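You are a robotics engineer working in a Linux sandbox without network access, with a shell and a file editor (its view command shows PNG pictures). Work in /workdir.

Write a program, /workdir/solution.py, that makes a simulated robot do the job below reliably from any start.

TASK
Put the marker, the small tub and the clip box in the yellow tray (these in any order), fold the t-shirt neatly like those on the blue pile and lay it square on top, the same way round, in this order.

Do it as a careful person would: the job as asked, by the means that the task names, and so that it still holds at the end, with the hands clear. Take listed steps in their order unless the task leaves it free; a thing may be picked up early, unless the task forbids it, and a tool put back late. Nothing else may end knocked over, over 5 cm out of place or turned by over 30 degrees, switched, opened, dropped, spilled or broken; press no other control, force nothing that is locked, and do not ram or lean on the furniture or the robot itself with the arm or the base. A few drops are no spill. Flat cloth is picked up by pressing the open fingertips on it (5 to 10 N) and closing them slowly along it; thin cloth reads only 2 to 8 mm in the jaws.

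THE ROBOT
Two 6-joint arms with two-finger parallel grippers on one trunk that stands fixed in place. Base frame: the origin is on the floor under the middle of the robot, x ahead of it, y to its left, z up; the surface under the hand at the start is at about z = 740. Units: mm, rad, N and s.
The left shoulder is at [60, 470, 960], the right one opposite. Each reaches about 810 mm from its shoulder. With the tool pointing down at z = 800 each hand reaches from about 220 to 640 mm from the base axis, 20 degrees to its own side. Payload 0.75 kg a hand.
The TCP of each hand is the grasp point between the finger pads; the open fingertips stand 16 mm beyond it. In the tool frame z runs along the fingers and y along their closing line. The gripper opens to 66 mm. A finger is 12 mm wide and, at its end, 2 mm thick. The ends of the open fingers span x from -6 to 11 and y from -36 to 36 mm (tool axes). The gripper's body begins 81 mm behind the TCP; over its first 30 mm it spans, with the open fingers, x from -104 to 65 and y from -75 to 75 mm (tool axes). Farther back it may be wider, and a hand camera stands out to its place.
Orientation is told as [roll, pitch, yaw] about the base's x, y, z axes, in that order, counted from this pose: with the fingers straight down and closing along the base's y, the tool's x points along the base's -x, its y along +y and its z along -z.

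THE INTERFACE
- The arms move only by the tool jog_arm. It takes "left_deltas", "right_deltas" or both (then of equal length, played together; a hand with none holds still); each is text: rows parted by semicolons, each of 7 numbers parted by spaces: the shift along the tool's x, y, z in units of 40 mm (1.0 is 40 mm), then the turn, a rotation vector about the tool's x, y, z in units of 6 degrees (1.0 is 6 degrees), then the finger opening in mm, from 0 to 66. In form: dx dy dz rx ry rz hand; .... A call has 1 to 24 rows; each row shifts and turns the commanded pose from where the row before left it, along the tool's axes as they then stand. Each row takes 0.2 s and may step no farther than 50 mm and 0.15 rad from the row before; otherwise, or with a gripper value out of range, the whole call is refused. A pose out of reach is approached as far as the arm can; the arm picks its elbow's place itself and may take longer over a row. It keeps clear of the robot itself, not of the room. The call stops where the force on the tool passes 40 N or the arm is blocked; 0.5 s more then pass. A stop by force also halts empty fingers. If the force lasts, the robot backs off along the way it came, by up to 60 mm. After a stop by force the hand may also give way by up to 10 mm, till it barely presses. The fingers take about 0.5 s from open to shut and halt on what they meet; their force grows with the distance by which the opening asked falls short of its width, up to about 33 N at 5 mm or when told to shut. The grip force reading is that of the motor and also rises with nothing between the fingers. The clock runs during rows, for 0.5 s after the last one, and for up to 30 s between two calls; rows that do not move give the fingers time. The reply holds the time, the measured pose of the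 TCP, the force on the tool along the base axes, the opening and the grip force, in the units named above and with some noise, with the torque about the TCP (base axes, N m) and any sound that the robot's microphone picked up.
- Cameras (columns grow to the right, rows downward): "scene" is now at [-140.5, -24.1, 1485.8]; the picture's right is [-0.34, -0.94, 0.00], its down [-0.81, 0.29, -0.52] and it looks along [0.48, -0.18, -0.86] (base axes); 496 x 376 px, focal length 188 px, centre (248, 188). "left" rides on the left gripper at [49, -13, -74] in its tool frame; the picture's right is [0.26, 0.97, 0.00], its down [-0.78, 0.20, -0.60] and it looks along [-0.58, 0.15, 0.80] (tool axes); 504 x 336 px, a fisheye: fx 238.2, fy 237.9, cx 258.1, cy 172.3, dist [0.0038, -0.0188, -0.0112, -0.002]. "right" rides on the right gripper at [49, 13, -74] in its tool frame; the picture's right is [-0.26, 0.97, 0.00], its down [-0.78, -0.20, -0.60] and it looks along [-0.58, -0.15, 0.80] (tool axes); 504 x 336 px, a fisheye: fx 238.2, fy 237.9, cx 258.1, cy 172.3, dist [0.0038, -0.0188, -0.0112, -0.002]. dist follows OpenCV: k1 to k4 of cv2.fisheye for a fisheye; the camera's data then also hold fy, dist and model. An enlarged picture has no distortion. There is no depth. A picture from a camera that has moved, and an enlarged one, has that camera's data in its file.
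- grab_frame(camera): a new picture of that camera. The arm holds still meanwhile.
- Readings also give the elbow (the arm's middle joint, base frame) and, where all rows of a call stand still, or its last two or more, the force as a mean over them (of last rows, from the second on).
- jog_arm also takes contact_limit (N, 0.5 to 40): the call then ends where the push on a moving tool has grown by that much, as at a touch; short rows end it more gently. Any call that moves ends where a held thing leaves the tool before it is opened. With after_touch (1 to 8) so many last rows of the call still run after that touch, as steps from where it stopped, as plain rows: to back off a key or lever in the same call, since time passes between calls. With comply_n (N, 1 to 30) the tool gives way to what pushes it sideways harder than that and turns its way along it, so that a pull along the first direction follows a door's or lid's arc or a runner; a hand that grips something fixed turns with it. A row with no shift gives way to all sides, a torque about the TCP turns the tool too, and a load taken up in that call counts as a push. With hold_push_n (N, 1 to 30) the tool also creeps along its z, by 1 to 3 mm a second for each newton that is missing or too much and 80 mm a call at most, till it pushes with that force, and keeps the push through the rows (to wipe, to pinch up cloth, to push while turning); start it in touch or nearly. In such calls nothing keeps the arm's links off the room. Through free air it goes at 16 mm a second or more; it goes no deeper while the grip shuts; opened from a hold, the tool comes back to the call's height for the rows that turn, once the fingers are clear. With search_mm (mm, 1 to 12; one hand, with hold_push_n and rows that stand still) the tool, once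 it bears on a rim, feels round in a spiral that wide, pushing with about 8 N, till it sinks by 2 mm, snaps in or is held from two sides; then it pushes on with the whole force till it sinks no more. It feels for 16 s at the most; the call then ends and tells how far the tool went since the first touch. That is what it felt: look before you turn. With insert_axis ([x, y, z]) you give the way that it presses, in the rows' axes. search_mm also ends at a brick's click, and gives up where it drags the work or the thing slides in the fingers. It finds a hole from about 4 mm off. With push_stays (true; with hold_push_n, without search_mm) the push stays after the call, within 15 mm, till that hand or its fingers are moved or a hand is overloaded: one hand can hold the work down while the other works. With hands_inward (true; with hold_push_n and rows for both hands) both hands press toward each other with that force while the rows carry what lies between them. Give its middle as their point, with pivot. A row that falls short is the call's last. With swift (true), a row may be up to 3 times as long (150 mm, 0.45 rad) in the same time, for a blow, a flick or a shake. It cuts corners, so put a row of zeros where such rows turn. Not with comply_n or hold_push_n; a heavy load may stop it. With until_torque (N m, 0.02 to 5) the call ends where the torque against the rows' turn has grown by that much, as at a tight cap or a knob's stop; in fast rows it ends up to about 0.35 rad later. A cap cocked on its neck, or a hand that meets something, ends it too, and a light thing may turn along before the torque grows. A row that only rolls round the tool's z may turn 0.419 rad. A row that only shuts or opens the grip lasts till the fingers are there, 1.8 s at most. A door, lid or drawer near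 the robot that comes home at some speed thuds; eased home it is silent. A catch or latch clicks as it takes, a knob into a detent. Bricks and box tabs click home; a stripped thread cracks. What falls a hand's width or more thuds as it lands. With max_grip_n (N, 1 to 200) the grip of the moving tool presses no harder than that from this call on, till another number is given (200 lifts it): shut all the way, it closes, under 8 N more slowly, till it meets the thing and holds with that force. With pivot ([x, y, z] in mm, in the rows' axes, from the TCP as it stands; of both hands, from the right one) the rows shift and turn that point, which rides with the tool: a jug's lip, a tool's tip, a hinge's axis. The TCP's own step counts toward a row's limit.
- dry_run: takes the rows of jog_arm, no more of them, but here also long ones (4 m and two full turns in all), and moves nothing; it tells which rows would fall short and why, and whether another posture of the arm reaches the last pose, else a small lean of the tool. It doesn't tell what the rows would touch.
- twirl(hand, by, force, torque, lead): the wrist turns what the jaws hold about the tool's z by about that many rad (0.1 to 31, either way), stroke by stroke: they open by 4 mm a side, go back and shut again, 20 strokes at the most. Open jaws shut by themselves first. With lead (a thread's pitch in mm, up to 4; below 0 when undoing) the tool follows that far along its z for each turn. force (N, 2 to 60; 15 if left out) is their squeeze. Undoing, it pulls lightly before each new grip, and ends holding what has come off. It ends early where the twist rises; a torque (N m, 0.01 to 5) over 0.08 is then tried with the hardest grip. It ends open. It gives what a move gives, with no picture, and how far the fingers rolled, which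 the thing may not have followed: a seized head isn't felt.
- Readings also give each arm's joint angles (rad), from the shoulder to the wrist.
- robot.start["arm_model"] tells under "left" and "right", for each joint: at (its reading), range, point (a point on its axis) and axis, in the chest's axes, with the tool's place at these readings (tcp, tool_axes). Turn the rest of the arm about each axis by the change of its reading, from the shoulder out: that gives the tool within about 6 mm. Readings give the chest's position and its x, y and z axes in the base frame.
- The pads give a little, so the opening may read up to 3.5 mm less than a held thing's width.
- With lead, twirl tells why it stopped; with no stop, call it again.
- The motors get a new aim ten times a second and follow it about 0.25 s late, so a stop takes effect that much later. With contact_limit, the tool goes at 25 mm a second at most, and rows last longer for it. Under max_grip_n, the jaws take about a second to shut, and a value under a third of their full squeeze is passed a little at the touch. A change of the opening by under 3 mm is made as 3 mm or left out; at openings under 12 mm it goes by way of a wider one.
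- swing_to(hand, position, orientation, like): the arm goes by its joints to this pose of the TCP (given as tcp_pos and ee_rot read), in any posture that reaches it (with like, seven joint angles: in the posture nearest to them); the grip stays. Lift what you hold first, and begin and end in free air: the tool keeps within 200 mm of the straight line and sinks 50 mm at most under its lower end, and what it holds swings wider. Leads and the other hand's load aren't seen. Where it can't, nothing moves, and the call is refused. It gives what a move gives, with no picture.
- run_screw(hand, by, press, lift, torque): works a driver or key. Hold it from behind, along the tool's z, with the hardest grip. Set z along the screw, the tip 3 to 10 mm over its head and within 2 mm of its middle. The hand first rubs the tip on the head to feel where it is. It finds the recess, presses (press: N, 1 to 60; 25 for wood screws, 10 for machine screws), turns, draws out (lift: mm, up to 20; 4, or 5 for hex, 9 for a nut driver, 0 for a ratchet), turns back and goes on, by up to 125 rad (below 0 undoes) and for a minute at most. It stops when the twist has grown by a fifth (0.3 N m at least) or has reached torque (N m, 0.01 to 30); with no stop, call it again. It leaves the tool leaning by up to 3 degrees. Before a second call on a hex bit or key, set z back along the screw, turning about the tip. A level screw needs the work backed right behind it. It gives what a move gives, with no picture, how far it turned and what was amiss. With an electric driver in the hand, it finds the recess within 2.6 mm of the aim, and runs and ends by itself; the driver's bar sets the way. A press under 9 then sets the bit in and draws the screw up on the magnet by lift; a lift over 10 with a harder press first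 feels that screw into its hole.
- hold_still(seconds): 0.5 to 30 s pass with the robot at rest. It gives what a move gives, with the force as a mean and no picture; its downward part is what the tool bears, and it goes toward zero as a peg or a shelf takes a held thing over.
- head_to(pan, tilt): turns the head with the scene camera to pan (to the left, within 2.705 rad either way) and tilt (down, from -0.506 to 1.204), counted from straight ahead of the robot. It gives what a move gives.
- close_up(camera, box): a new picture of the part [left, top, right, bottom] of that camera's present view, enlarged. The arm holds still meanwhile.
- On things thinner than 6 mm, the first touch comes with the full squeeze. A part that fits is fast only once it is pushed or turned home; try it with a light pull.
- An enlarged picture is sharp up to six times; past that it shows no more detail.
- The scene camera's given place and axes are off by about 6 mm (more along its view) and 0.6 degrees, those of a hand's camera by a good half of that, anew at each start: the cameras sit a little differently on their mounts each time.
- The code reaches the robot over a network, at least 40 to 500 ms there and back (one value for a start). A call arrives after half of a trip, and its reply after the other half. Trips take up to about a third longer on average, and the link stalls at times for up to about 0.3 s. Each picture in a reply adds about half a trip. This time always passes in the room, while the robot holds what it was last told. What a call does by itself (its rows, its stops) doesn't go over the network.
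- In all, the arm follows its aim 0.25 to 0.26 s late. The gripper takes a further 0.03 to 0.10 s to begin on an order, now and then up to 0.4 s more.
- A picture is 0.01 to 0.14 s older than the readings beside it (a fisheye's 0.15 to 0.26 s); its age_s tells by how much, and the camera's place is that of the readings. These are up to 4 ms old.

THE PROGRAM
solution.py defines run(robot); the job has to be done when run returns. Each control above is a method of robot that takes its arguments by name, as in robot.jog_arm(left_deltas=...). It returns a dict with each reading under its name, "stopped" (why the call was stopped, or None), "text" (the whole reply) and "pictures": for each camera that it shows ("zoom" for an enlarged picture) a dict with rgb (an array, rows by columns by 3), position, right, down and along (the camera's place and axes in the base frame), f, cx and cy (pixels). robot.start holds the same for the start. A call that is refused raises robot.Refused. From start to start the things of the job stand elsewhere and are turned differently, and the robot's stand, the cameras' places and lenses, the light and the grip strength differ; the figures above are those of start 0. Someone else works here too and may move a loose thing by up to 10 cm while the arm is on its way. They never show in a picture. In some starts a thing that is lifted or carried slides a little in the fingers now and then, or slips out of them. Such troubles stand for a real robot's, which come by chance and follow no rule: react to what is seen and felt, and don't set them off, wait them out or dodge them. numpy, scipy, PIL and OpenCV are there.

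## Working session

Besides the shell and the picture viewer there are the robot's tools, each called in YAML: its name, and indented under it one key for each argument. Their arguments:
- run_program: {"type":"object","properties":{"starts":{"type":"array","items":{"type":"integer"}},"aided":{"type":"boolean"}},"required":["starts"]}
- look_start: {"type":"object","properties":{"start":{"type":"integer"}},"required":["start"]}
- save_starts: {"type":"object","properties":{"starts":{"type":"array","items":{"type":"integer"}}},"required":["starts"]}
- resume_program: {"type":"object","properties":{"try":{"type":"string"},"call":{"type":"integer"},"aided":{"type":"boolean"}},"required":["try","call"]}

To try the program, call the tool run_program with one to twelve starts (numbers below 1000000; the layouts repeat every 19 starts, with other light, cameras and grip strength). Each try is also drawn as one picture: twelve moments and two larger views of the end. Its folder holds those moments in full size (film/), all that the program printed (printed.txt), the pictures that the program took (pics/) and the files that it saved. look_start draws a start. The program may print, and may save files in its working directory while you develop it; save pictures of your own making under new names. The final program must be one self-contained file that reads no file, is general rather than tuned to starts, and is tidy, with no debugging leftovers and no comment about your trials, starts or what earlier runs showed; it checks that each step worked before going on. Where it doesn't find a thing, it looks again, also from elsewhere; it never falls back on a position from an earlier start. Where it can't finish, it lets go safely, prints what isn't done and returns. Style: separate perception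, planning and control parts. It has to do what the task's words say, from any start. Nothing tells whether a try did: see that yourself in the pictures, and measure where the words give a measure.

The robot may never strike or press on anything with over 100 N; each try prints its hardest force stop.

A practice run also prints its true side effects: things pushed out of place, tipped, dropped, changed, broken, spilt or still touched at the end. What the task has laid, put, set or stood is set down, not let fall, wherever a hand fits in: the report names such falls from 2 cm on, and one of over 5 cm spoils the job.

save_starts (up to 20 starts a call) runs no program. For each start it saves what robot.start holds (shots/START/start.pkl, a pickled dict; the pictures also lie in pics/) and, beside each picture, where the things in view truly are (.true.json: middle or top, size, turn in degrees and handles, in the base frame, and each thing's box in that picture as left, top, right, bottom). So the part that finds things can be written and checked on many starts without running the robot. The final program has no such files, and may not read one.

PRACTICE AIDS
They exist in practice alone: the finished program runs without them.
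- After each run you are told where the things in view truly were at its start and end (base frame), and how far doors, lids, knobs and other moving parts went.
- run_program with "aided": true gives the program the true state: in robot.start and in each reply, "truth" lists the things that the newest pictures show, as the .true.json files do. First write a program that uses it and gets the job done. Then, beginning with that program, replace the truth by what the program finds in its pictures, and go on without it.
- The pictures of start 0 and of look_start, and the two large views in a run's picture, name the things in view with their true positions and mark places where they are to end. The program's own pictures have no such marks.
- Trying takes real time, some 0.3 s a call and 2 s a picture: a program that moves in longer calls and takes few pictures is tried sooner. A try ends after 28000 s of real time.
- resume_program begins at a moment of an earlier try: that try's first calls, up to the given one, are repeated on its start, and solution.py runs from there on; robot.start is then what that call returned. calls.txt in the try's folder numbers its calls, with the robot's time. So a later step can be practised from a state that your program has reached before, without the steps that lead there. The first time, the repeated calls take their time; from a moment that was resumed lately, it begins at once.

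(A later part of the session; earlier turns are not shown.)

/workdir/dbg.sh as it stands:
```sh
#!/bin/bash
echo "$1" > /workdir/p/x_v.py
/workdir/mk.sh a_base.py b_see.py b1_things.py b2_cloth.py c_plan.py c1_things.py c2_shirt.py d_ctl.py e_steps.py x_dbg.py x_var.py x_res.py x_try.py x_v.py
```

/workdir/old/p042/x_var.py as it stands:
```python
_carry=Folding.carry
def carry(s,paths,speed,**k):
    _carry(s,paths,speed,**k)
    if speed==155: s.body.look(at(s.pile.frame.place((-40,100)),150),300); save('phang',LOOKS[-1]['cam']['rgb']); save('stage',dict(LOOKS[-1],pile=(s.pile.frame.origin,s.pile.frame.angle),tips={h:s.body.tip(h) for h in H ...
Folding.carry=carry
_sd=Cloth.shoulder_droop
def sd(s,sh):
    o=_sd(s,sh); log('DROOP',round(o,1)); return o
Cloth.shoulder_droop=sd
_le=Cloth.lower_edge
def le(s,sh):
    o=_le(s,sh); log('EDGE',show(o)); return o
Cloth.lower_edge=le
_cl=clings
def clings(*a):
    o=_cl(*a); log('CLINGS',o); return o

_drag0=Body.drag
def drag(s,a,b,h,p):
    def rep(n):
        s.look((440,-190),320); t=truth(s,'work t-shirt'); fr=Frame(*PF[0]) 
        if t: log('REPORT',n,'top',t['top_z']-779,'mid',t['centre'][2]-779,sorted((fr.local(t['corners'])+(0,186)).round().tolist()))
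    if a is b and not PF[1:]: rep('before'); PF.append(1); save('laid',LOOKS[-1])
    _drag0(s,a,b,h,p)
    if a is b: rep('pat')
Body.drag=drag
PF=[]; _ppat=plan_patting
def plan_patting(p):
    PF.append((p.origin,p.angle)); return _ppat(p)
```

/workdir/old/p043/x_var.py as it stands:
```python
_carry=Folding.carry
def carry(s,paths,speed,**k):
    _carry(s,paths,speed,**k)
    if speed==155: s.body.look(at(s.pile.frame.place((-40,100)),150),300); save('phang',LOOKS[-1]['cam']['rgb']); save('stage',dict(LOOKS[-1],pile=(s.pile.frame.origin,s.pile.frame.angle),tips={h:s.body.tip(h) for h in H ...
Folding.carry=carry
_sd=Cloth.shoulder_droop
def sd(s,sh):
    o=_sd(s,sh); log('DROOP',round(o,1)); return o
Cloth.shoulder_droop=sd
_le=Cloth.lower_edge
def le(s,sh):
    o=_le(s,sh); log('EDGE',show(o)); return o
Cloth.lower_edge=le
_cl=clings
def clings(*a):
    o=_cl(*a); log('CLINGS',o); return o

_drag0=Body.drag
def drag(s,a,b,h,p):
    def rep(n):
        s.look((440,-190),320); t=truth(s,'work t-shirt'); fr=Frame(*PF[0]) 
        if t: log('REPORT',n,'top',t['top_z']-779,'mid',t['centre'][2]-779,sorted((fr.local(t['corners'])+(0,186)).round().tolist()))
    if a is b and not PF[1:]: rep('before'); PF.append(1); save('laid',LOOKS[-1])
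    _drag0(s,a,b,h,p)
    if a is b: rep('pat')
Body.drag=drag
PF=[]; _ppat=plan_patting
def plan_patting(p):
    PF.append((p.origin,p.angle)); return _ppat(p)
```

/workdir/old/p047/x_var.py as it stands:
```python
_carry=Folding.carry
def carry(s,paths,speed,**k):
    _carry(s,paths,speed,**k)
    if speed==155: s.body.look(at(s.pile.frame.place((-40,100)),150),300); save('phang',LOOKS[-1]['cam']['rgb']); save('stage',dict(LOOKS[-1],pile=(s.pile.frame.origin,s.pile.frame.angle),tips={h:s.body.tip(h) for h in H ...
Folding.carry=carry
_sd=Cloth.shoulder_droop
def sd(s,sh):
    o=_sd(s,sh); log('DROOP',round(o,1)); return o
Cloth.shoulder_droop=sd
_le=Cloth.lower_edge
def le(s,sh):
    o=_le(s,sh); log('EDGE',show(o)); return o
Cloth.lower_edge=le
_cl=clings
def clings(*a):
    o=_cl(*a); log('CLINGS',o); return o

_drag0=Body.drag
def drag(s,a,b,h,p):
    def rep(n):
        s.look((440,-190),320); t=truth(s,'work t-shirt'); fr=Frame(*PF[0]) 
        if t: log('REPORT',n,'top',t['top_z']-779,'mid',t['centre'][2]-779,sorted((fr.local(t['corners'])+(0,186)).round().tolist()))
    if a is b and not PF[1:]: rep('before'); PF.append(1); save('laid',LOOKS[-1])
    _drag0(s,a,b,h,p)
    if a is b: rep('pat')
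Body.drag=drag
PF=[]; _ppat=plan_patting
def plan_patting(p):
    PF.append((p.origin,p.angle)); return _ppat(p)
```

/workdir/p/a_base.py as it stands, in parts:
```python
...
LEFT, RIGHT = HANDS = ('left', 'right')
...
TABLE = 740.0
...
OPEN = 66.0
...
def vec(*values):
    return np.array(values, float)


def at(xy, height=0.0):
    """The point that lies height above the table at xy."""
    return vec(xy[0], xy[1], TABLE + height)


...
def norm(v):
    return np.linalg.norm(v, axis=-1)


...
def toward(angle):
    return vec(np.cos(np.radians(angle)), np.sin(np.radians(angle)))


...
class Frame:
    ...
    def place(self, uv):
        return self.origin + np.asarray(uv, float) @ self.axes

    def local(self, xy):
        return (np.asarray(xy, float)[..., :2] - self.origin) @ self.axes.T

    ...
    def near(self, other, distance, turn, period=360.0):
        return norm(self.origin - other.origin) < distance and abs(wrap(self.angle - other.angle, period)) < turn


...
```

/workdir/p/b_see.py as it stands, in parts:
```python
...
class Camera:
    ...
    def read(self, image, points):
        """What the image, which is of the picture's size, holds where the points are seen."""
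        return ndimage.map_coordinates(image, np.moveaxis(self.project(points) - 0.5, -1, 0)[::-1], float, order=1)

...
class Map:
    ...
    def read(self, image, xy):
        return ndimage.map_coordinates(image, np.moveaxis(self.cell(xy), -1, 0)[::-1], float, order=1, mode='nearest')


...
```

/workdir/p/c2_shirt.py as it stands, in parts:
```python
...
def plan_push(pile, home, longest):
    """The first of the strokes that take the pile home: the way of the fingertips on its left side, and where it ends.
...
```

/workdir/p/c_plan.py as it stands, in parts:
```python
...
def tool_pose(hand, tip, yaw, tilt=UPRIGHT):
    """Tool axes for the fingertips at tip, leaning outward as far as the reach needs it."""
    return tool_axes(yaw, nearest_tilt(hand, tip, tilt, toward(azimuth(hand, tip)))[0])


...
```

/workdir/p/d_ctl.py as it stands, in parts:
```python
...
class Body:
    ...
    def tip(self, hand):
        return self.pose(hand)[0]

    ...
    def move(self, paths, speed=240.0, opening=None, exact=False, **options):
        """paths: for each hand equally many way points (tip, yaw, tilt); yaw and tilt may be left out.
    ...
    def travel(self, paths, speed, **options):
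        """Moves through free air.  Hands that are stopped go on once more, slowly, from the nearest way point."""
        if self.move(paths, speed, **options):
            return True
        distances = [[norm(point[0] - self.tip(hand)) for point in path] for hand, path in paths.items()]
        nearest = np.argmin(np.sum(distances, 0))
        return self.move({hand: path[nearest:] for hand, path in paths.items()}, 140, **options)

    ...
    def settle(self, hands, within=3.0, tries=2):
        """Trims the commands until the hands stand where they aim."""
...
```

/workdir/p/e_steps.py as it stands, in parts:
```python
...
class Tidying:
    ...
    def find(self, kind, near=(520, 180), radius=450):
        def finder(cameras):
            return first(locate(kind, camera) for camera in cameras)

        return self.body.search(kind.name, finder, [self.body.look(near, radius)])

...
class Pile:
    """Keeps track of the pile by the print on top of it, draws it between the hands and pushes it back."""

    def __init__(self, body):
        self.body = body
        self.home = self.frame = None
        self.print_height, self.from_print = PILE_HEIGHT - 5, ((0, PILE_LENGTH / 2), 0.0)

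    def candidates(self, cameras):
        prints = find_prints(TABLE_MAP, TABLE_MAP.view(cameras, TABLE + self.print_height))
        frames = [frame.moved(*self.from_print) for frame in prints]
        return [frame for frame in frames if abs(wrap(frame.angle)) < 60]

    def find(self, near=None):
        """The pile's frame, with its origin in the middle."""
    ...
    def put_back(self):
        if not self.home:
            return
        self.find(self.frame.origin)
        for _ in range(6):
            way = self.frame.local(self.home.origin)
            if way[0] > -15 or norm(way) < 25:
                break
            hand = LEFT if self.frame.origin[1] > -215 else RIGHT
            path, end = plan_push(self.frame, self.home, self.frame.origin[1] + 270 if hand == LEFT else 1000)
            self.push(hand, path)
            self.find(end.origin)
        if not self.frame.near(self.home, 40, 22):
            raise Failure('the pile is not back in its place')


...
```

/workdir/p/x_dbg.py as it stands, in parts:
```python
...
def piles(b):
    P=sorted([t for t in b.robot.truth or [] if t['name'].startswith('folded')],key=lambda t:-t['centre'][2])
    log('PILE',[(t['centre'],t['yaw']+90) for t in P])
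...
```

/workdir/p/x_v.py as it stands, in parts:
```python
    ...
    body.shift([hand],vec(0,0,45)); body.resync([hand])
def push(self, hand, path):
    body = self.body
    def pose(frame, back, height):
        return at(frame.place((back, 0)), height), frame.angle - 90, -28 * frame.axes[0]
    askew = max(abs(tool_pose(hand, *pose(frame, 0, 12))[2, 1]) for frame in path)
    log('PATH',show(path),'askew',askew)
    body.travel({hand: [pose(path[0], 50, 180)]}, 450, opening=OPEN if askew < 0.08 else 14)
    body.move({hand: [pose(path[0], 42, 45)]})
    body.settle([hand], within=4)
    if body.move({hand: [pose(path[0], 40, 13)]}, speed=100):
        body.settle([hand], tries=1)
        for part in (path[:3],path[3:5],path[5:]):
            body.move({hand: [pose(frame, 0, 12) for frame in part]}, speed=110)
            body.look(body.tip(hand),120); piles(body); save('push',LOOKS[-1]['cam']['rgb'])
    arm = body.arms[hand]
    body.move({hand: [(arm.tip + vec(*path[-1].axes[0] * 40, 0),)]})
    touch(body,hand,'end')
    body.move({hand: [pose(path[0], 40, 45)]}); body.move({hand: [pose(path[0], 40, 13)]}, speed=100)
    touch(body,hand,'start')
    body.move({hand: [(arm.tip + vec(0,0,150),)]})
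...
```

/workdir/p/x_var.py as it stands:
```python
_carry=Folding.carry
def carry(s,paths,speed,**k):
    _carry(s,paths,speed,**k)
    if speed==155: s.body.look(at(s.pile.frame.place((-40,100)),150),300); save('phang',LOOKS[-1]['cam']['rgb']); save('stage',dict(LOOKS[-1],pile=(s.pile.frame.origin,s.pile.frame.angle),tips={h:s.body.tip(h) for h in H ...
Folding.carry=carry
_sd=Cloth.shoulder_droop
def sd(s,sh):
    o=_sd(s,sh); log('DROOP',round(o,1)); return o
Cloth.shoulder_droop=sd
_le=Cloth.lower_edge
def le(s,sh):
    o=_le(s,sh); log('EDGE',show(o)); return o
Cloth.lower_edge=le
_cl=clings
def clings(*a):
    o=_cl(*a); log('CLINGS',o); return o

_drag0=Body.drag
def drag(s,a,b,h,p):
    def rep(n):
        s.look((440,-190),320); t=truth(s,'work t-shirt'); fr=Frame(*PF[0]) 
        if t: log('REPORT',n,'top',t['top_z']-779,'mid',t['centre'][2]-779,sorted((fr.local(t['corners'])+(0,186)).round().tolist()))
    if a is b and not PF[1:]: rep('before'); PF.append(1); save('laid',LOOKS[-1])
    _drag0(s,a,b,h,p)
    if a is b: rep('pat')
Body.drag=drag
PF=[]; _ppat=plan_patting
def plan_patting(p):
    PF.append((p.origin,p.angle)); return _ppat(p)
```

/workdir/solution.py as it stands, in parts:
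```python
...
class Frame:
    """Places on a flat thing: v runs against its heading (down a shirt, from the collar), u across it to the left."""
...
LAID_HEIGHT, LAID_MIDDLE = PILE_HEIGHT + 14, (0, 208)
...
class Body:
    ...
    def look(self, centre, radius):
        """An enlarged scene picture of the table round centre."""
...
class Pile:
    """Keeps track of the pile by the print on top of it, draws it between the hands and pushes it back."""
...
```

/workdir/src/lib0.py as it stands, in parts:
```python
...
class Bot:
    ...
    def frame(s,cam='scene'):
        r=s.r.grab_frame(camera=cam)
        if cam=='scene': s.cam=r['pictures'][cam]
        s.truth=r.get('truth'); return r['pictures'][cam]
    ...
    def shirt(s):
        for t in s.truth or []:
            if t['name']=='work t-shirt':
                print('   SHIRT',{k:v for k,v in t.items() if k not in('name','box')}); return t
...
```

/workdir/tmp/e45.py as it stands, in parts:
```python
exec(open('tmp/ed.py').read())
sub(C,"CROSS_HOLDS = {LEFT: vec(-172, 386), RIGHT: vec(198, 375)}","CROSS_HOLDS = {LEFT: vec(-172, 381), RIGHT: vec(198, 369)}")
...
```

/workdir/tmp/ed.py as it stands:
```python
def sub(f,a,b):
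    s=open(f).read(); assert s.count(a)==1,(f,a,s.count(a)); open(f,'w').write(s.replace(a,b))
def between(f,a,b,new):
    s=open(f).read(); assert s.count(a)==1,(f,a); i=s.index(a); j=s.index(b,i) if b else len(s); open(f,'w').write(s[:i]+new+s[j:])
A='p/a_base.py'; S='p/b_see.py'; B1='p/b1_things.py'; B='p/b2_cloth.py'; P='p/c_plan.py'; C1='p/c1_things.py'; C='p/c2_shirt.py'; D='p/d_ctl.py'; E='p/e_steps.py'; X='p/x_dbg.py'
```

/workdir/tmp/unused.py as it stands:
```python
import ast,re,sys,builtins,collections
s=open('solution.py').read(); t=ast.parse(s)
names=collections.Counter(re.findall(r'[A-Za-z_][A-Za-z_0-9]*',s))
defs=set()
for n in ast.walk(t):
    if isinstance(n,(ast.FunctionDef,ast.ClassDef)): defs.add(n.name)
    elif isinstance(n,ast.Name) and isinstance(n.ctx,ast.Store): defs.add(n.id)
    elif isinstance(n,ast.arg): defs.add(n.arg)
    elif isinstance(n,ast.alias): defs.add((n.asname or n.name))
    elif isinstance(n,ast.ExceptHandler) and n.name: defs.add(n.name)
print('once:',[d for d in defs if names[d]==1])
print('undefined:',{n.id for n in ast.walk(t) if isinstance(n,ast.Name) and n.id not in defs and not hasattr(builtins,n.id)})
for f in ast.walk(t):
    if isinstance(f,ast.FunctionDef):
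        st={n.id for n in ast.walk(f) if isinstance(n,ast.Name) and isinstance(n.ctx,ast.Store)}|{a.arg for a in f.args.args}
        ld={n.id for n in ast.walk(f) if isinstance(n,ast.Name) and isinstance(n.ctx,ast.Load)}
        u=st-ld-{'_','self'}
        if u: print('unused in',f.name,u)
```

```bash
cd /workdir; python3 - <<'E'
import cv2,numpy as np
ims=[cv2.imread(f'runs/049_start166/m0{k}_push.png') for k in (3,4,5,7)]
ims=[cv2.resize(i,(640,486)) for i in ims]
cv2.imwrite('tmp/a.png',np.vstack([np.hstack(ims[:2]),np.hstack(ims[2:])]))
E
grep -h -A8 "Pile.push" runs/042_start1*/log.txt runs/039_start1*/log.txt | grep "n=\(1[0-9]\|[89]\) {} " | cut -c1-150 | head -100
```

```text
  #258 t=307.1 r=2268 n=8 {} L[ 349. -128.  747.] e[ 5.  0. -3.] a[ 0. -0. -0.] F[-5. 10.  2.] w65.9 
  #265 t=318.1 r=2351 n=14 {} R[ 355. -342.  748.] e[-3. 10. -2.] a[0. 0. 1.] F[-4. 14. 12.] w14.2 
  #273 t=330.2 r=2437 n=14 {} R[ 575. -408.  750.] e[-1.  9. -0.] a[1. 0. 0.] F[-6. -0.  2.] w65.9 
  #282 t=343.2 r=2523 n=14 {} R[ 695. -593.  749.] e[ 3.  8. -1.] a[ 0. -1.  1.] F[10.  2.  7.] w13.3 
  #257 t=396.4 r=2470 n=8 {} L[ 345. -125.  748.] e[ 3.  3. -2.] a[ 1. -0.  0.] F[-6.  8.  2.] w65.5 
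  #267 t=413.8 r=2564 n=14 {} R[ 355. -333.  744.] e[-0. 12. -6.] a[ 1. -0.  1.] F[2. 9. 0.] w14.4 
  #276 t=430.0 r=2638 n=14 {} R[ 564. -405.  747.] e[-0.  8. -3.] a[1. 0. 0.] F[-6. -1.  2.] w66.0 
  #284 t=444.8 r=2697 n=14 {} R[ 675. -569.  746.] e[-1.  7. -4.] a[ 1. -0.  1.] F[-10.   2.   2.] w13.7 
  #252 t=359.8 r=2328 n=8 {} L[ 356. -121.  744.] e[ 1.  5. -6.] a[ 1.  0. -0.] F[-4.  9.  2.] w66.0 
  #262 t=375.6 r=2419 n=14 {} R[ 364. -334.  746.] e[ 1.  2. -4.] a[-0. -0. -0.] F[2. 3. 8.] w13.4 
  #270 t=389.5 r=2503 n=14 {} R[ 560. -417.  758.] e[ 3. 13.  8.] a[ 1. -1.  1.] F[-4.  1.  5.] w65.5 
  #279 t=404.3 r=2585 n=14 {} R[ 654. -588.  750.] e[ 3.  9. -0.] a[ 1. -0.  0.] F[-9.  2.  2.] w65.5 
  #257 t=353.6 r=2426 n=8 {} L[ 414. -119.  749.] e[ 4. -0. -1.] a[ 0.  0. -0.] F[-2.  3.  1.] w14.3 
  #264 t=366.0 r=2501 n=14 {} R[ 385. -290.  746.] e[-1.  1. -4.] a[-1.  0.  0.] F[3. 5. 6.] w65.9 
  #271 t=378.6 r=2568 n=14 {} R[ 406. -456.  746.] e[-3. -1. -4.] a[-1.  1.  0.] F[-0.  2.  6.] w13.5 
  #279 t=391.4 r=2628 n=14 {} R[ 478. -593.  748.] e[-0.  4. -2.] a[-0.  0.  0.] F[-5.  2.  3.] w13.8 
  #258 t=344.8 r=2355 n=8 {} L[ 350. -133.  760.] e[ 8. -3. 10.] a[-1. -1.  1.] F[-3. 13.  9.] w66.0 
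  #268 t=359.7 r=2451 n=14 {} R[ 369. -333.  745.] e[-0.  7. -5.] a[0. 0. 1.] F[-3.  5. -0.] w13.8 
  #276 t=373.1 r=2524 n=14 {} R[ 583. -396.  758.] e[ 3. 15.  8.] a[ 1. -1.  1.] F[-8.  3.  9.] w66.0 
  #285 t=387.1 r=2589 n=14 {} R[ 705. -574.  748.] e[ 1.  7. -2.] a[0. 0. 1.] F[4. 1. 0.] w13.8 
  #267 t=389.1 r=2404 n=8 {} L[ 357. -120.  747.] e[ 4.  5. -3.] a[ 0. -0.  0.] F[-5.  9.  2.] w65.5 
  #275 t=403.3 r=2485 n=14 {} R[ 355. -332.  745.] e[-1. 10. -5.] a[ 1. -0.  0.] F[-1.  6.  3.] w13.5 
  #284 t=418.4 r=2561 n=14 {} R[ 572. -418.  748.] e[-2.  8. -2.] a[0. 0. 0.] F[-6. -2.  2.] w65.9 
  #291 t=431.7 r=2632 n=14 {} R[ 656. -606.  746.] e[-3.  6. -4.] a[0. 1. 0.] F[7. 1. 4.] w13.7 
  #271 t=356.0 r=2350 n=8 {} L[ 391. -114.  745.] e[ 1.  4. -5.] a[ 1.  0. -0.] F[-4.  9.  3.] w65.8 
  #280 t=370.0 r=2439 n=14 {} R[ 357. -278.  747.] e[-2. 11. -3.] a[ 1. -0. -0.] F[ 1. 14.  9.] w65.5 
  #288 t=383.3 r=2514 n=14 {} R[ 431. -420.  747.] e[ 0.  2. -3.] a[-0. -0. -0.] F[3. 4. 6.] w65.8 
  #295 t=395.0 r=2574 n=14 {} R[ 482. -558.  748.] e[-7.  4. -2.] a[ 0.  1. -0.] F[-4.  2.  3.] w66.0 
  #257 t=313.3 r=2148 n=8 {} L[ 371. -121.  746.] e[ 4.  3. -4.] a[0. 0. 0.] F[-5. 10.  2.] w66.1 
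  #265 t=326.0 r=2234 n=14 {} R[ 370. -319.  748.] e[ 6.  1. -2.] a[ 0. -1. -0.] F[ 2.  4. 10.] w65.9 
  #273 t=336.6 r=2257 n=14 {} R[ 406. -297.  747.] e[0. 0. 0.] a[0. 0. 0.] F[-0. -4.  5.] w65.9 stopped in row 4 (right hand): the force on the tool p
  #281 t=349.6 r=2329 n=14 {} R[ 489. -442.  748.] e[-2.  2. -2.] a[0. 0. 0.] F[-5. -0.  3.] w65.9 
  #290 t=362.8 r=2401 n=14 {} R[ 604. -576.  746.] e[ 1.  8. -4.] a[ 1. -0.  0.] F[-5.  2.  2.] w65.9 
  #256 t=337.6 r=2174 n=8 {} L[ 373. -120.  746.] e[ 2.  3. -4.] a[0. 0. 0.] F[-6.  9.  3.] w65.8 
  #264 t=350.8 r=2261 n=14 {} R[ 361. -310.  746.] e[-1. 13. -4.] a[ 1. -0.  1.] F[-3. 12.  9.] w65.9 
  #272 t=364.3 r=2338 n=14 {} R[ 487. -452.  748.] e[-2.  3. -2.] a[0. 0. 0.] F[-4.  0.  5.] w65.9 
  #280 t=377.1 r=2415 n=14 {} R[ 586. -596.  748.] e[ 2.  8. -2.] a[ 1. -0.  0.] F[-7.  2.  2.] w65.9 
  #260 t=350.9 r=2174 n=8 {} L[ 388. -120.  758.] e[8. 1. 8.] a[-1. -1.  0.] F[-5. 10.  7.] w65.9 
  #270 t=366.2 r=2267 n=14 {} R[ 383. -319.  746.] e[ 1.  1. -4.] a[ 0.  0. -0.] F[1. 7. 5.] w65.8 
  #278 t=380.0 r=2354 n=14 {} R[ 481. -469.  748.] e[-3. -2. -2.] a[-0.  0.  0.] F[-5.  0.  2.] w14.4 
  #288 t=395.4 r=2439 n=14 {} R[ 585. -603.  756.] e[ 8. 13.  6.] a[ 1. -1.  1.] F[-5.  4.  7.] w65.8 
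  #253 t=322.2 r=2237 n=8 {} L[ 365. -117.  749.] e[ 3.  2. -1.] a[ 0. -0. -0.] F[-6. 10.  2.] w65.9 
  #260 t=333.8 r=2314 n=14 {} R[ 346. -324.  747.] e[-3.  3. -3.] a[-0.  0.  0.] F[2. 4. 2.] w65.6 
  #267 t=345.5 r=2393 n=14 {} R[ 472. -455.  749.] e[-7.  4. -1.] a[-0.  1.  0.] F[-4. -0.  2.] w65.6 
  #275 t=357.8 r=2464 n=14 {} R[ 581. -619.  746.] e[-5.  3. -4.] a[0. 1. 0.] F[-7.  2.  1.] w65.6 
  #264 t=365.4 r=2395 n=8 {} L[ 358. -123.  748.] e[ 5.  3. -2.] a[ 0. -0.  0.] F[-4.  9.  2.] w66.0 
  #271 t=377.8 r=2473 n=14 {} R[ 358. -302.  745.] e[-5. 10. -5.] a[-0.  1.  1.] F[-1. 10.  5.] w65.8 
  #280 t=392.4 r=2552 n=14 {} R[ 500. -420.  749.] e[-0.  5. -1.] a[1. 0. 0.] F[-4.  0.  2.] w66.0 
  #289 t=406.6 r=2614 n=14 {} R[ 621. -580.  744.] e[ 1. 10. -6.] a[ 1. -0.  1.] F[-10.   2.   2.] w66.0 
  #207 t=261.9 r=1460 n=8 {} L[ 374. -121.  750.] e[ 4.  2. -0.] a[-0. -0.  0.] F[-4. 10.  2.] w66.0 
  #214 t=273.1 r=1530 n=14 {} R[ 365. -314.  747.] e[-1.  1. -3.] a[-0.  0. -0.] F[2. 4. 6.] w65.9 
  #221 t=284.8 r=1596 n=14 {} R[ 489. -435.  749.] e[-6.  2. -1.] a[0. 1. 0.] F[-4.  0.  1.] w66.0 
  #230 t=297.7 r=1653 n=14 {} R[ 598. -580.  748.] e[ 1.  6. -2.] a[ 1. -0.  0.] F[-7.  2.  2.] w66.0 
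  #207 t=305.8 r=1580 n=8 {} L[ 369. -115.  748.] e[ 2.  3. -2.] a[ 0. -0.  0.] F[-5. 10.  3.] w65.9 
  #215 t=319.3 r=1643 n=14 {} R[ 353. -303.  746.] e[ 1.  7. -4.] a[1. 0. 0.] F[2. 5. 5.] w65.9 
  #222 t=332.1 r=1696 n=14 {} R[ 459. -445.  748.] e[-5.  3. -2.] a[-0.  1.  0.] F[-5. -0.  2.] w65.9 
  #230 t=345.6 r=1739 n=14 {} R[ 550. -606.  745.] e[-3.  3. -5.] a[0. 0. 0.] F[-6.  2.  2.] w65.9 
  #229 t=263.5 r=1391 n=8 {} L[ 376. -117.  747.] e[-1.  4. -3.] a[ 0.  0. -0.] F[-6. 10.  2.] w66.1 
  #236 t=274.3 r=1466 n=14 {} R[ 363. -316.  746.] e[-2.  3. -4.] a[-0.  0. -0.] F[2. 4. 8.] w66.1 
  #245 t=286.9 r=1534 n=14 {} R[ 475. -451.  748.] e[-6.  2. -2.] a[0. 0. 0.] F[-4.  0.  4.] w65.9 
  #254 t=298.9 r=1603 n=14 {} R[ 576. -599.  749.] e[-0.  6. -1.] a[ 1. -0.  0.] F[-6.  2.  2.] w66.1 
  #204 t=253.5 r=1289 n=8 {} L[ 374. -116.  745.] e[ 0.  5. -5.] a[ 0.  0. -0.] F[-5. 10.  2.] w65.9 
  #211 t=264.9 r=1374 n=14 {} R[ 365. -306.  746.] e[-1.  2. -4.] a[-1. -0.  0.] F[3. 4. 6.] w65.9 
  #219 t=277.1 r=1437 n=14 {} R[ 469. -434.  748.] e[-3.  7. -2.] a[-0.  0.  1.] F[-8.  4.  9.] w65.3 
  #228 t=289.4 r=1502 n=14 {} R[ 558. -583.  748.] e[ 0.  7. -2.] a[0. 0. 0.] F[-7.  3.  2.] w65.9 
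  #236 t=367.1 r=1572 n=8 {} L[396. -61. 749.] e[0. 0. 0.] a[0. 0. 0.] F[-2.  4.  0.] w65.6 stopped in row 7 (left hand): the force on the tool passed
  #244 t=382.2 r=1650 n=14 {} R[ 333. -288.  747.] e[ 3.  6. -3.] a[ 1. -1. -0.] F[1. 4. 5.] w65.9 
  #252 t=395.8 r=1716 n=14 {} R[ 502. -392.  745.] e[-2.  5. -5.] a[0. 0. 0.] F[-4. -0.  2.] w65.9 
  #262 t=413.2 r=1770 n=14 {} R[ 619. -571.  745.] e[-0.  6. -5.] a[ 0. -0.  0.] F[-9.  1.  2.] w65.9 
  #218 t=332.9 r=1667 n=8 {} L[ 381. -118.  746.] e[ 3.  2. -4.] a[ 0. -0.  0.] F[1. 0. 1.] w65.9 
  #227 t=347.9 r=1729 n=14 {} R[ 360. -329.  747.] e[ 3.  3. -3.] a[ 1. -1. -1.] F[ 2.  4. 10.] w65.9 
  #234 t=361.0 r=1768 n=14 {} R[ 445. -478.  748.] e[-5.  2. -2.] a[-0.  1.  0.] F[-4.  0.  2.] w13.9 
  #242 t=374.9 r=1816 n=14 {} R[ 584. -608.  748.] e[ 3.  7. -2.] a[ 1. -0.  1.] F[-7.  2.  2.] w13.9 
  #221 t=285.9 r=1501 n=8 {} L[ 373. -115.  745.] e[ 3.  5. -5.] a[0. 0. 0.] F[-6. 12.  2.] w65.9 
  #228 t=297.4 r=1577 n=14 {} R[ 353. -316.  746.] e[-2.  3. -4.] a[-0.  0.  0.] F[1. 4. 6.] w65.7 
  #235 t=309.4 r=1638 n=14 {} R[ 482. -448.  748.] e[-8.  2. -2.] a[-0.  1.  0.] F[-4.  0.  2.] w65.7 
  #243 t=321.7 r=1698 n=14 {} R[ 588. -614.  745.] e[-1.  7. -5.] a[1. 1. 1.] F[-6.  2.  2.] w65.7 
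  #210 t=263.4 r=1461 n=8 {} L[ 348. -126.  744.] e[-1.  1. -6.] a[ 1.  0. -0.] F[-5. 10.  2.] w65.7 
  #218 t=275.4 r=1537 n=14 {} R[ 368. -348.  745.] e[ 0.  8. -5.] a[ 1. -0.  1.] F[-4. 13. 14.] w13.9 
  #227 t=288.3 r=1605 n=14 {} R[ 603. -412.  747.] e[ 0.  8. -3.] a[ 1.  0. -0.] F[-8. -1.  2.] w65.7 
  #236 t=301.4 r=1662 n=14 {} R[ 710. -609.  759.] e[ 9. 11.  9.] a[ 1. -2.  1.] F[5. 1. 3.] w13.5 
  #205 t=254.9 r=1298 n=8 {} L[ 349. -120.  747.] e[ 1.  6. -3.] a[1. 1. 0.] F[-3.  7.  2.] w65.9 
  #213 t=267.2 r=1397 n=14 {} R[ 358. -296.  745.] e[-1. 14. -5.] a[ 1. -0.  1.] F[ 1. 10.  0.] w65.9 
  #221 t=279.7 r=1466 n=14 {} R[ 499. -414.  749.] e[-3.  2. -1.] a[1. 0. 1.] F[-4.  0.  2.] w65.9 
  #230 t=292.7 r=1528 n=14 {} R[ 625. -585.  748.] e[ 2.  8. -2.] a[ 1. -0.  1.] F[-10.   1.   2.] w65.9 
  #203 t=287.3 r=1493 n=8 {} L[ 384. -121.  750.] e[ 5.  2. -0.] a[ 0. -0.  1.] F[-6. 12.  3.] w66.0 
  #210 t=299.4 r=1555 n=14 {} R[ 369. -311.  746.] e[-3.  2. -4.] a[-0.  0. -0.] F[3. 4. 4.] w66.0 
  #217 t=311.9 r=1622 n=14 {} R[ 460. -449.  749.] e[-7.  3. -1.] a[-0.  1.  0.] F[-4.  0.  2.] w14.2 
  #225 t=325.0 r=1676 n=14 {} R[ 559. -586.  747.] e[ 0.  7. -3.] a[1. 0. 0.] F[-6.  2.  1.] w14.2 
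  #209 t=307.1 r=1651 n=8 {} L[ 378. -122.  757.] e[10.  1.  7.] a[-1. -0.  0.] F[-4.  8.  4.] w65.8 
  #216 t=319.4 r=1717 n=14 {} R[ 371. -301.  745.] e[-4.  7. -5.] a[-0.  1.  1.] F[2. 9. 2.] w66.0 
  #226 t=335.2 r=1767 n=14 {} R[ 488. -431.  748.] e[-3.  6. -2.] a[ 0.  0. -0.] F[-5. -1.  2.] w66.0 
  #234 t=348.4 r=1806 n=14 {} R[ 579. -587.  749.] e[ 1.  7. -1.] a[ 1. -0.  0.] F[-7.  2.  2.] w66.0 
  #203 t=285.3 r=1538 n=8 {} L[ 367. -120.  756.] e[7. 3. 6.] a[-0. -0.  1.] F[-2. 11.  7.] w65.8 
  #212 t=299.2 r=1616 n=14 {} R[ 371. -308.  746.] e[ 0.  4. -4.] a[ 0. -0. -0.] F[2. 5. 5.] w65.8 
  #220 t=312.7 r=1682 n=14 {} R[ 488. -434.  747.] e[-4.  1. -3.] a[0. 0. 0.] F[-5. -1.  4.] w65.8 
  #229 t=326.4 r=1733 n=14 {} R[ 594. -564.  749.] e[ 0.  8. -1.] a[ 0. -0.  0.] F[-8.  1.  1.] w65.8 
```

View /workdir/tmp/a.png

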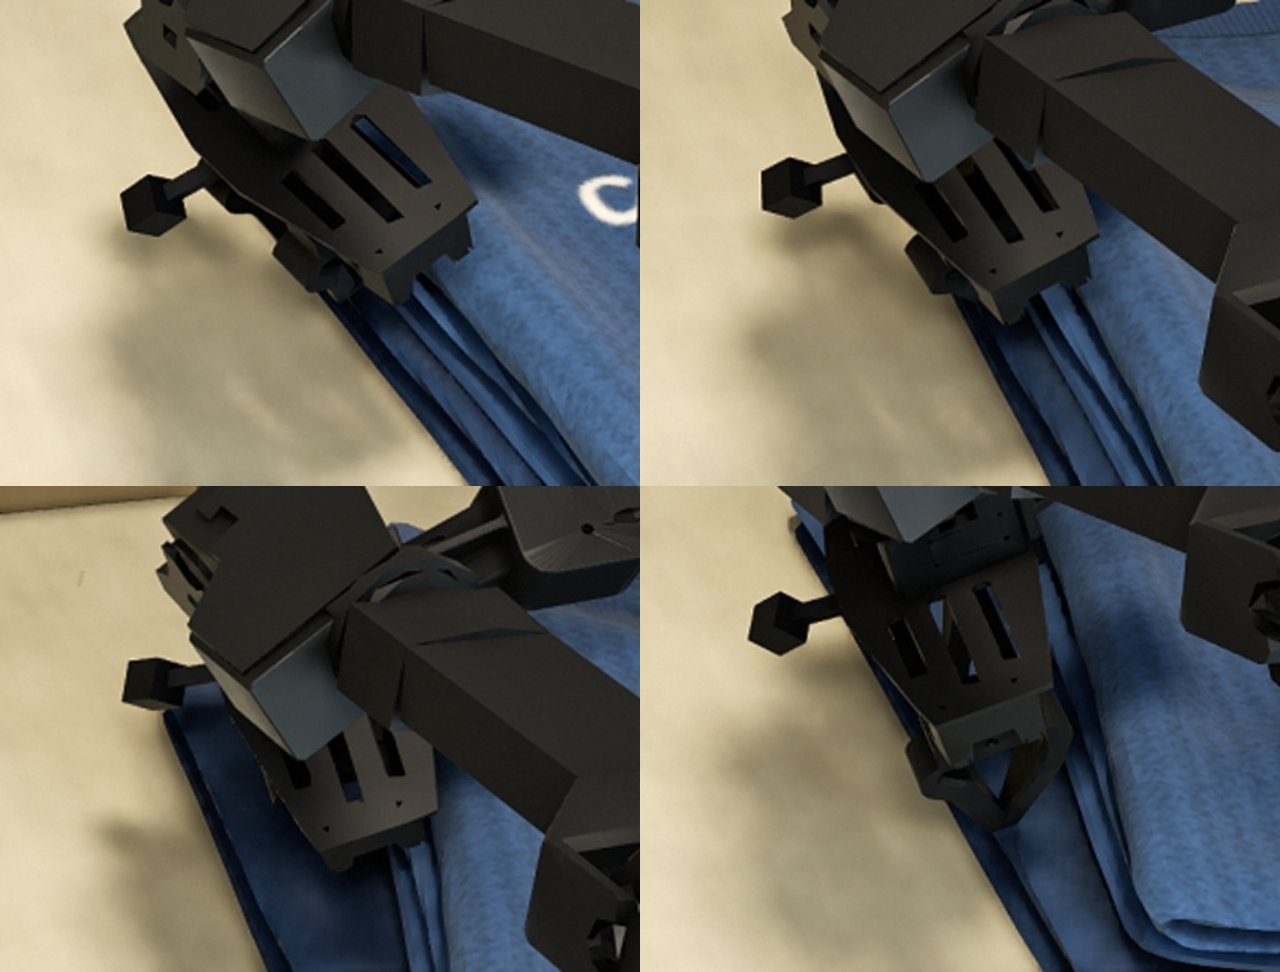

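```bash
cd /workdir; python3 - <<'E'
exec(open('tmp/ed.py').read())
s=open(E).read()
a=s.index("    def push(self, hand, path):"); b=s.index("        if not self.frame.near(self.home, 40, 22):")
new='''    def push(self, hand, path, height):
        """One stroke with the fingertips at that height, against the side of the lowest shirt.  Gives the height for
        the next one: more if they have caught on the table, less if they have ridden up that shirt."""
        body, arm = self.body, self.body.arms[hand]

        def pose(frame, back, above):
            return at(frame.place((back, 0)), above), frame.angle - 90, -28 * frame.axes[0]

        def stroke():
            for back in (40, 80):
                body.move({hand: [pose(path[0], back + 2, 45)]})
                body.settle([hand], within=4)
                if not body.move({hand: [pose(path[0], back, height + 1)]}, speed=100):
                    return height + 3
                if body.tip(hand)[2] < TABLE + 19:
                    break
            body.settle([hand], tries=1)
            for part in (path[:2], path[2:4], path[4:]):
                if not body.move({hand: [pose(frame, 0, height) for frame in part]}, speed=110):
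                    return height + 3
                if body.tip(hand)[2] > TABLE + 15:
                    return height - 3
            return self.PUSHING_HEIGHT

        askew = max(abs(tool_pose(hand, *pose(frame, 0, height))[2, 1]) for frame in path)
        body.travel({hand: [pose(path[0], 50, 180)]}, 450, opening=OPEN if askew < 0.08 else 14)
        following = stroke()
        away = toward(arm.yaw + 180)
        body.move({hand: [(arm.tip + vec(*30 * away, 12),), (arm.tip + vec(*45 * away, 180),)]})
        return following

    def put_back(self):
        if not self.home:
            return
        self.find(self.frame.origin)
        height = self.PUSHING_HEIGHT
        for _ in range(9):
            way = self.frame.local(self.home.origin)
            if way[0] > -15 or norm(way) < 25:
                break
            hand = LEFT if self.frame.origin[1] > -215 else RIGHT
            path, end = plan_push(self.frame, self.home, self.frame.origin[1] + 270 if hand == LEFT else 1000)
            height = self.push(hand, path, height)
            self.find(end.origin)
'''
s=s[:a]+new+s[b:]
s=s.replace('''draws it between the hands and pushes it back."""

''','''draws it between the hands and pushes it back."""

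    PUSHING_HEIGHT = 10

''')
open(E,'w').write(s)
E
grep -n "class Frame" -A32 p/a_base.py; grep -n "def toward" -A4 p/a_base.py
```

```text
93:class Frame:
94-    """Places on a flat thing: v runs against its heading (down a shirt, from the collar), u across it to the left."""
95-
96-    def __init__(self, origin, angle):
97-        self.origin, self.angle = np.asarray(origin, float), angle
98-        self.axes = np.array([toward(angle + 90), -toward(angle)])
99-
100-    def place(self, uv):
101-        return self.origin + np.asarray(uv, float) @ self.axes
102-
103-    def local(self, xy):
104-        return (np.asarray(xy, float)[..., :2] - self.origin) @ self.axes.T
105-
106-    def moved(self, uv, turn=0.0):
107-        return Frame(self.place(uv), self.angle + turn)
108-
109-    def near(self, other, distance, turn, period=360.0):
110-        return norm(self.origin - other.origin) < distance and abs(wrap(self.angle - other.angle, period)) < turn
111-
112-
113-def azimuth(hand, point):
114-    return heading(np.asarray(point)[:2] - SHOULDER[hand][:2])
115-
116-
117-def arm_angles(hand, wrist):
118-    """Distance of the wrist from the shoulder, the shoulder's angle and the forearm's direction."""
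119-    offset = wrist - SHOULDER[hand]
120-    radius, distance = norm(offset[..., :2]), norm(offset)
121-    span = np.clip(distance, 20.0, UPPER_ARM + FOREARM - 0.1)
122-    slope = np.arctan2(radius, offset[..., 2])
123-    at_shoulder = np.arccos((UPPER_ARM ** 2 + span ** 2 - FOREARM ** 2) / (2 * UPPER_ARM * span))
124-    at_wrist = np.arccos((FOREARM ** 2 + span ** 2 - UPPER_ARM ** 2) / (2 * FOREARM * span))
125-    level = np.sin(slope + at_wrist) / np.maximum(radius, 1.0)
69:def toward(angle):
70-    return vec(np.cos(np.radians(angle)), np.sin(np.radians(angle)))
71-
72-
73-def wrap(angle, period=360.0):
```

```bash
cd /workdir; cat > tmp/v166.py <<'E'
_p=Pile.push
def push(s,*a):
    o=_p(s,*a); s.body.look(s.body.tip(a[0])-(0,60,160),120); piles(s.body); return o
Pile.push=push
def trial(body,pile,F):
    pile.home=Frame((634,-721),1.9); pile.print_height=LAID_HEIGHT; pile.from_print=((0,208),0)
    pile.frame=Frame((611,-548),29)
    body.look((590,-400),120); piles(body)
    pile.put_back()
E
./dbg.sh "$(cat tmp/v166.py)"; python3 -c "import ast;ast.parse(open('solution.py').read())"
```

```text
(no output)
```

resume_program:
  try: "047_start166"
  call: 271
  aided: true

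```text
start 166: the program ran to its end; ended at 359 s after 25 calls; force stops 0; side effects: none; picture: runs/050_start166/film.png
truly, at the start (base frame, mm): marker middle [619.0, 189.0, 750.0], turned -68.0 degrees; yellow tray top [376.0, 238.0, 744.0], turned -91.0 degrees; small tub middle [513.0, 254.0, 763.0], turned -90.0 degrees; clip box middle [504.0, 75.0, 754.0], turned -117.0 degrees; work t-shirt middle [543.0, -171.0, 757.0], its own corners (two of the hem, then the upper outer ends) [[769.0, -449.0, 742.0], [292.0, -436.0, 742.0], [457.0, 14.0, 743.0], [637.0, 0.0, 741.0]], the middle of its top edge [566.0, -48.0, 776.0], 49% lying open
truly, at the end (base frame, mm): marker middle [773.0, 511.0, 754.0], turned 0.0 degrees; yellow tray top [772.0, 473.0, 744.0], turned 0.0 degrees; small tub middle [720.0, 447.0, 767.0], turned -5.0 degrees; clip box middle [820.0, 448.0, 758.0], turned 2.0 degrees; work t-shirt middle [616.0, -732.0, 788.0], its own corners (two of the hem, then the upper outer ends) [[747.0, -678.0, 784.0], [717.0, -760.0, 790.0], [685.0, -701.0, 780.0], [669.0, -791.0, 788.0]], the middle of its top edge [812.0, -745.0, 781.0], 31% lying open
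```

```bash
cd /workdir; cp old/sol047.py solution.py; d=$(ls -d runs/*_start166 | tail -1); echo $d; cut -c1-220 $d/log.txt
```

```text
runs/050_start166
PILE []
## Pile.put_back () call 1 t 333.0 real 1
## Pile.find ([ 611. -548.]) call 1 t 333.0 real 1
=> find F(611,-548;29.4)
PILE []
## Pile.push (right, (F(588,-396;29.4), F(616,-421;23.8), F(641,-449;18.2), F(664,-479;12.5), F(684,-511;6.9), F(701,-545;1.3), F(714,-581;-4.4)), 10) call 2 t 333.0 real 1
  #3 t=335.8 r=2 n=7 {'swift': True} R[ 560. -355.  917.] e[-3. -2. -3.] a[-0.  1. -0.] F[-6. -3.  0.] w13.4 
  #4 t=337.0 r=3 n=3 {} R[ 564. -361.  790.] e[-3. -1.  5.] a[-0.  0. -0.] F[1. 2. 1.] w13.4 
  #5 t=337.8 r=4 n=1 {} R[ 566. -361.  782.] e[-1. -1. -3.] a[-0.  0.  0.] F[-2. -1.  1.] w13.4 
  #6 t=338.7 r=4 n=2 {} R[ 565. -364.  747.] e[-3. -3. -4.] a[-1.  1. -0.] F[-5. -2.  3.] w13.4 
  #7 t=339.5 r=4 n=1 {} R[ 567. -363.  746.] e[-1. -1. -5.] a[-0.  0.  0.] F[-5. -2.  2.] w13.4 
  #8 t=340.9 r=12 n=4 {} R[ 619. -413.  755.] e[3. 9. 5.] a[ 1. -1.  1.] F[-9.  1.  8.] w13.6 
  #9 t=342.5 r=23 n=4 {} R[ 670. -467.  758.] e[ 6. 12.  8.] a[ 1. -1.  1.] F[-12.   1.   7.] w13.8 
  #10 t=344.1 r=24 n=5 {} R[ 658. -434.  902.] e[  3.   2. -28.] a[0. 2. 0.] F[-1. -0. -2.] w13.4 
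=> push 7
PILE [([633.0, -618.0, 769.0], 6.0), ([648.0, -603.0, 749.0], 4.0)]
## Pile.find ([ 648.7 -719.1]) call 11 t 344.1 real 25
  #12 t=346.3 r=28 n=7 {'swift': True} R[ 132. -722. 1068.] e[ 2. -2. -2.] a[-1.  0.  0.] F[-2.  3. -3.] w13.4 
=> find F(638,-621;10.2)
PILE []
## Pile.push (right, (F(641,-476;10.2), F(648,-492;8.6), F(654,-509;6.9), F(660,-526;5.2), F(666,-543;3.5), F(671,-560;1.8), F(675,-577;0.2)), 7) call 13 t 346.3 real 28
  #14 t=348.7 r=31 n=7 {'swift': True} R[ 630. -432.  919.] e[-2. -5. -1.] a[-0.  1.  0.] F[-9. -2. -2.] w13.4 
  #15 t=349.9 r=33 n=3 {} R[ 633. -435.  787.] e[-0. -1.  2.] a[-0.  0.  0.] F[2. 0. 1.] w13.4 
  #16 t=350.9 r=34 n=2 {} R[ 631. -438.  750.] e[-2. -1.  2.] a[-0.  1. -0.] F[-4. -1.  1.] w13.4 
  #17 t=351.7 r=35 n=1 {} R[ 635. -437.  749.] e[ 1. -1.  1.] a[-0. -0.  0.] F[3. 1. 2.] w13.4 
  #18 t=352.9 r=41 n=3 {} R[ 648. -487.  745.] e[ 1.  5. -2.] a[ 0. -0.  0.] F[-10.   0.   2.] w13.4 
  #19 t=353.9 r=51 n=2 {} R[ 660. -520.  746.] e[ 0.  6. -1.] a[1. 0. 1.] F[-11.   1.   2.] w13.4 
  #20 t=355.1 r=62 n=3 {} R[ 675. -572.  745.] e[-0.  6. -2.] a[1. 0. 0.] F[-9.  1.  2.] w13.4 
  #21 t=356.9 r=67 n=5 {} R[ 677. -532.  905.] e[  2.   0. -22.] a[ 0.  2. -0.] F[11.  0. -1.] w13.4 
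=> push 10
PILE [([633.0, -724.0, 769.0], -6.0), ([650.0, -725.0, 749.0], -8.0)]
## Pile.find ([ 646.6 -720.5]) call 22 t 356.9 real 68
  #23 t=358.9 r=69 n=6 {'swift': True} R[ 137. -722. 1066.] e[ 7. -2. -4.] a[1. 0. 0.] F[-0.  0. -2.] w13.4 
=> find F(638,-727;-2.0)
PILE []
=> put_back None
```

```bash
cd /workdir; sed -i 's/if body.tip(hand)\[2\] > TABLE + 15:/if body.tip(hand)[2] > TABLE + 14:/' p/e_steps.py; ./dbg.sh pass; python3 mock.py 7 2>&1 | tail -3; ./mk.sh a_base.py b_see.py b1_things.py b2_cloth.py c_plan.py c1_things.py c2_shirt.py d_ctl.py e_steps.py; python3 tmp/unused.py; awk 'length>120' solution.py; diff old/sol047.py solution.py; cp solution.py old/sol051.py; rm -rf old/p051; cp -r p old/p051
```

```text
push (F(456,-429;22.7), F(562,-740;10.0), 1000) -> F(517,-582;20.6) contact [143.  -4.]
push (F(517,-582;20.6), F(562,-740;10.0), 1000) -> F(562,-740;11.2) contact [143. -16.]
7 ok 319
once: []
undefined: set()
1338a1339,1340
>     PUSHING_HEIGHT = 10
> 
1377,1381c1379,1401
<     def push(self, hand, path):
<         body = self.body
< 
<         def pose(frame, back, height):
<             return at(frame.place((back, 0)), height), frame.angle - 90, -28 * frame.axes[0]
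---
>     def push(self, hand, path, height):
>         """One stroke with the fingertips at that height, against the side of the lowest shirt.  Gives the height for
>         the next one: more if they have caught on the table, less if they have ridden up that shirt."""
>         body, arm = self.body, self.body.arms[hand]
> 
>         def pose(frame, back, above):
>             return at(frame.place((back, 0)), above), frame.angle - 90, -28 * frame.axes[0]
> 
>         def stroke():
>             for back in (40, 80):
>                 body.move({hand: [pose(path[0], back + 2, 45)]})
>                 body.settle([hand], within=4)
>                 if not body.move({hand: [pose(path[0], back, height + 1)]}, speed=100):
>                     return height + 3
>                 if body.tip(hand)[2] < TABLE + 19:
>                     break
>             body.settle([hand], tries=1)
>             for part in (path[:2], path[2:4], path[4:]):
>                 if not body.move({hand: [pose(frame, 0, height) for frame in part]}, speed=110):
>                     return height + 3
>                 if body.tip(hand)[2] > TABLE + 14:
>                     return height - 3
>             return self.PUSHING_HEIGHT
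1383c1403
<         askew = max(abs(tool_pose(hand, *pose(frame, 0, 12))[2, 1]) for frame in path)
---
>         askew = max(abs(tool_pose(hand, *pose(frame, 0, height))[2, 1]) for frame in path)
1385,1391c1405,1408
<         body.move({hand: [pose(path[0], 42, 45)]})
<         body.settle([hand], within=4)
<         if body.move({hand: [pose(path[0], 40, 13)]}, speed=100):
<             body.settle([hand], tries=1)
<             body.move({hand: [pose(frame, 0, 12) for frame in path]}, speed=110)
<         arm = body.arms[hand]
<         body.move({hand: [(arm.tip + vec(*path[-1].axes[0] * 30, 8),), (arm.tip + vec(*path[-1].axes[0] * 45, 180),)]})
---
>         following = stroke()
>         away = toward(arm.yaw + 180)
>         body.move({hand: [(arm.tip + vec(*30 * away, 12),), (arm.tip + vec(*45 * away, 180),)]})
>         return following
1397c1414,1415
<         for _ in range(6):
---
>         height = self.PUSHING_HEIGHT
>         for _ in range(9):
1403c1421
<             self.push(hand, path)
---
>             height = self.push(hand, path, height)
```

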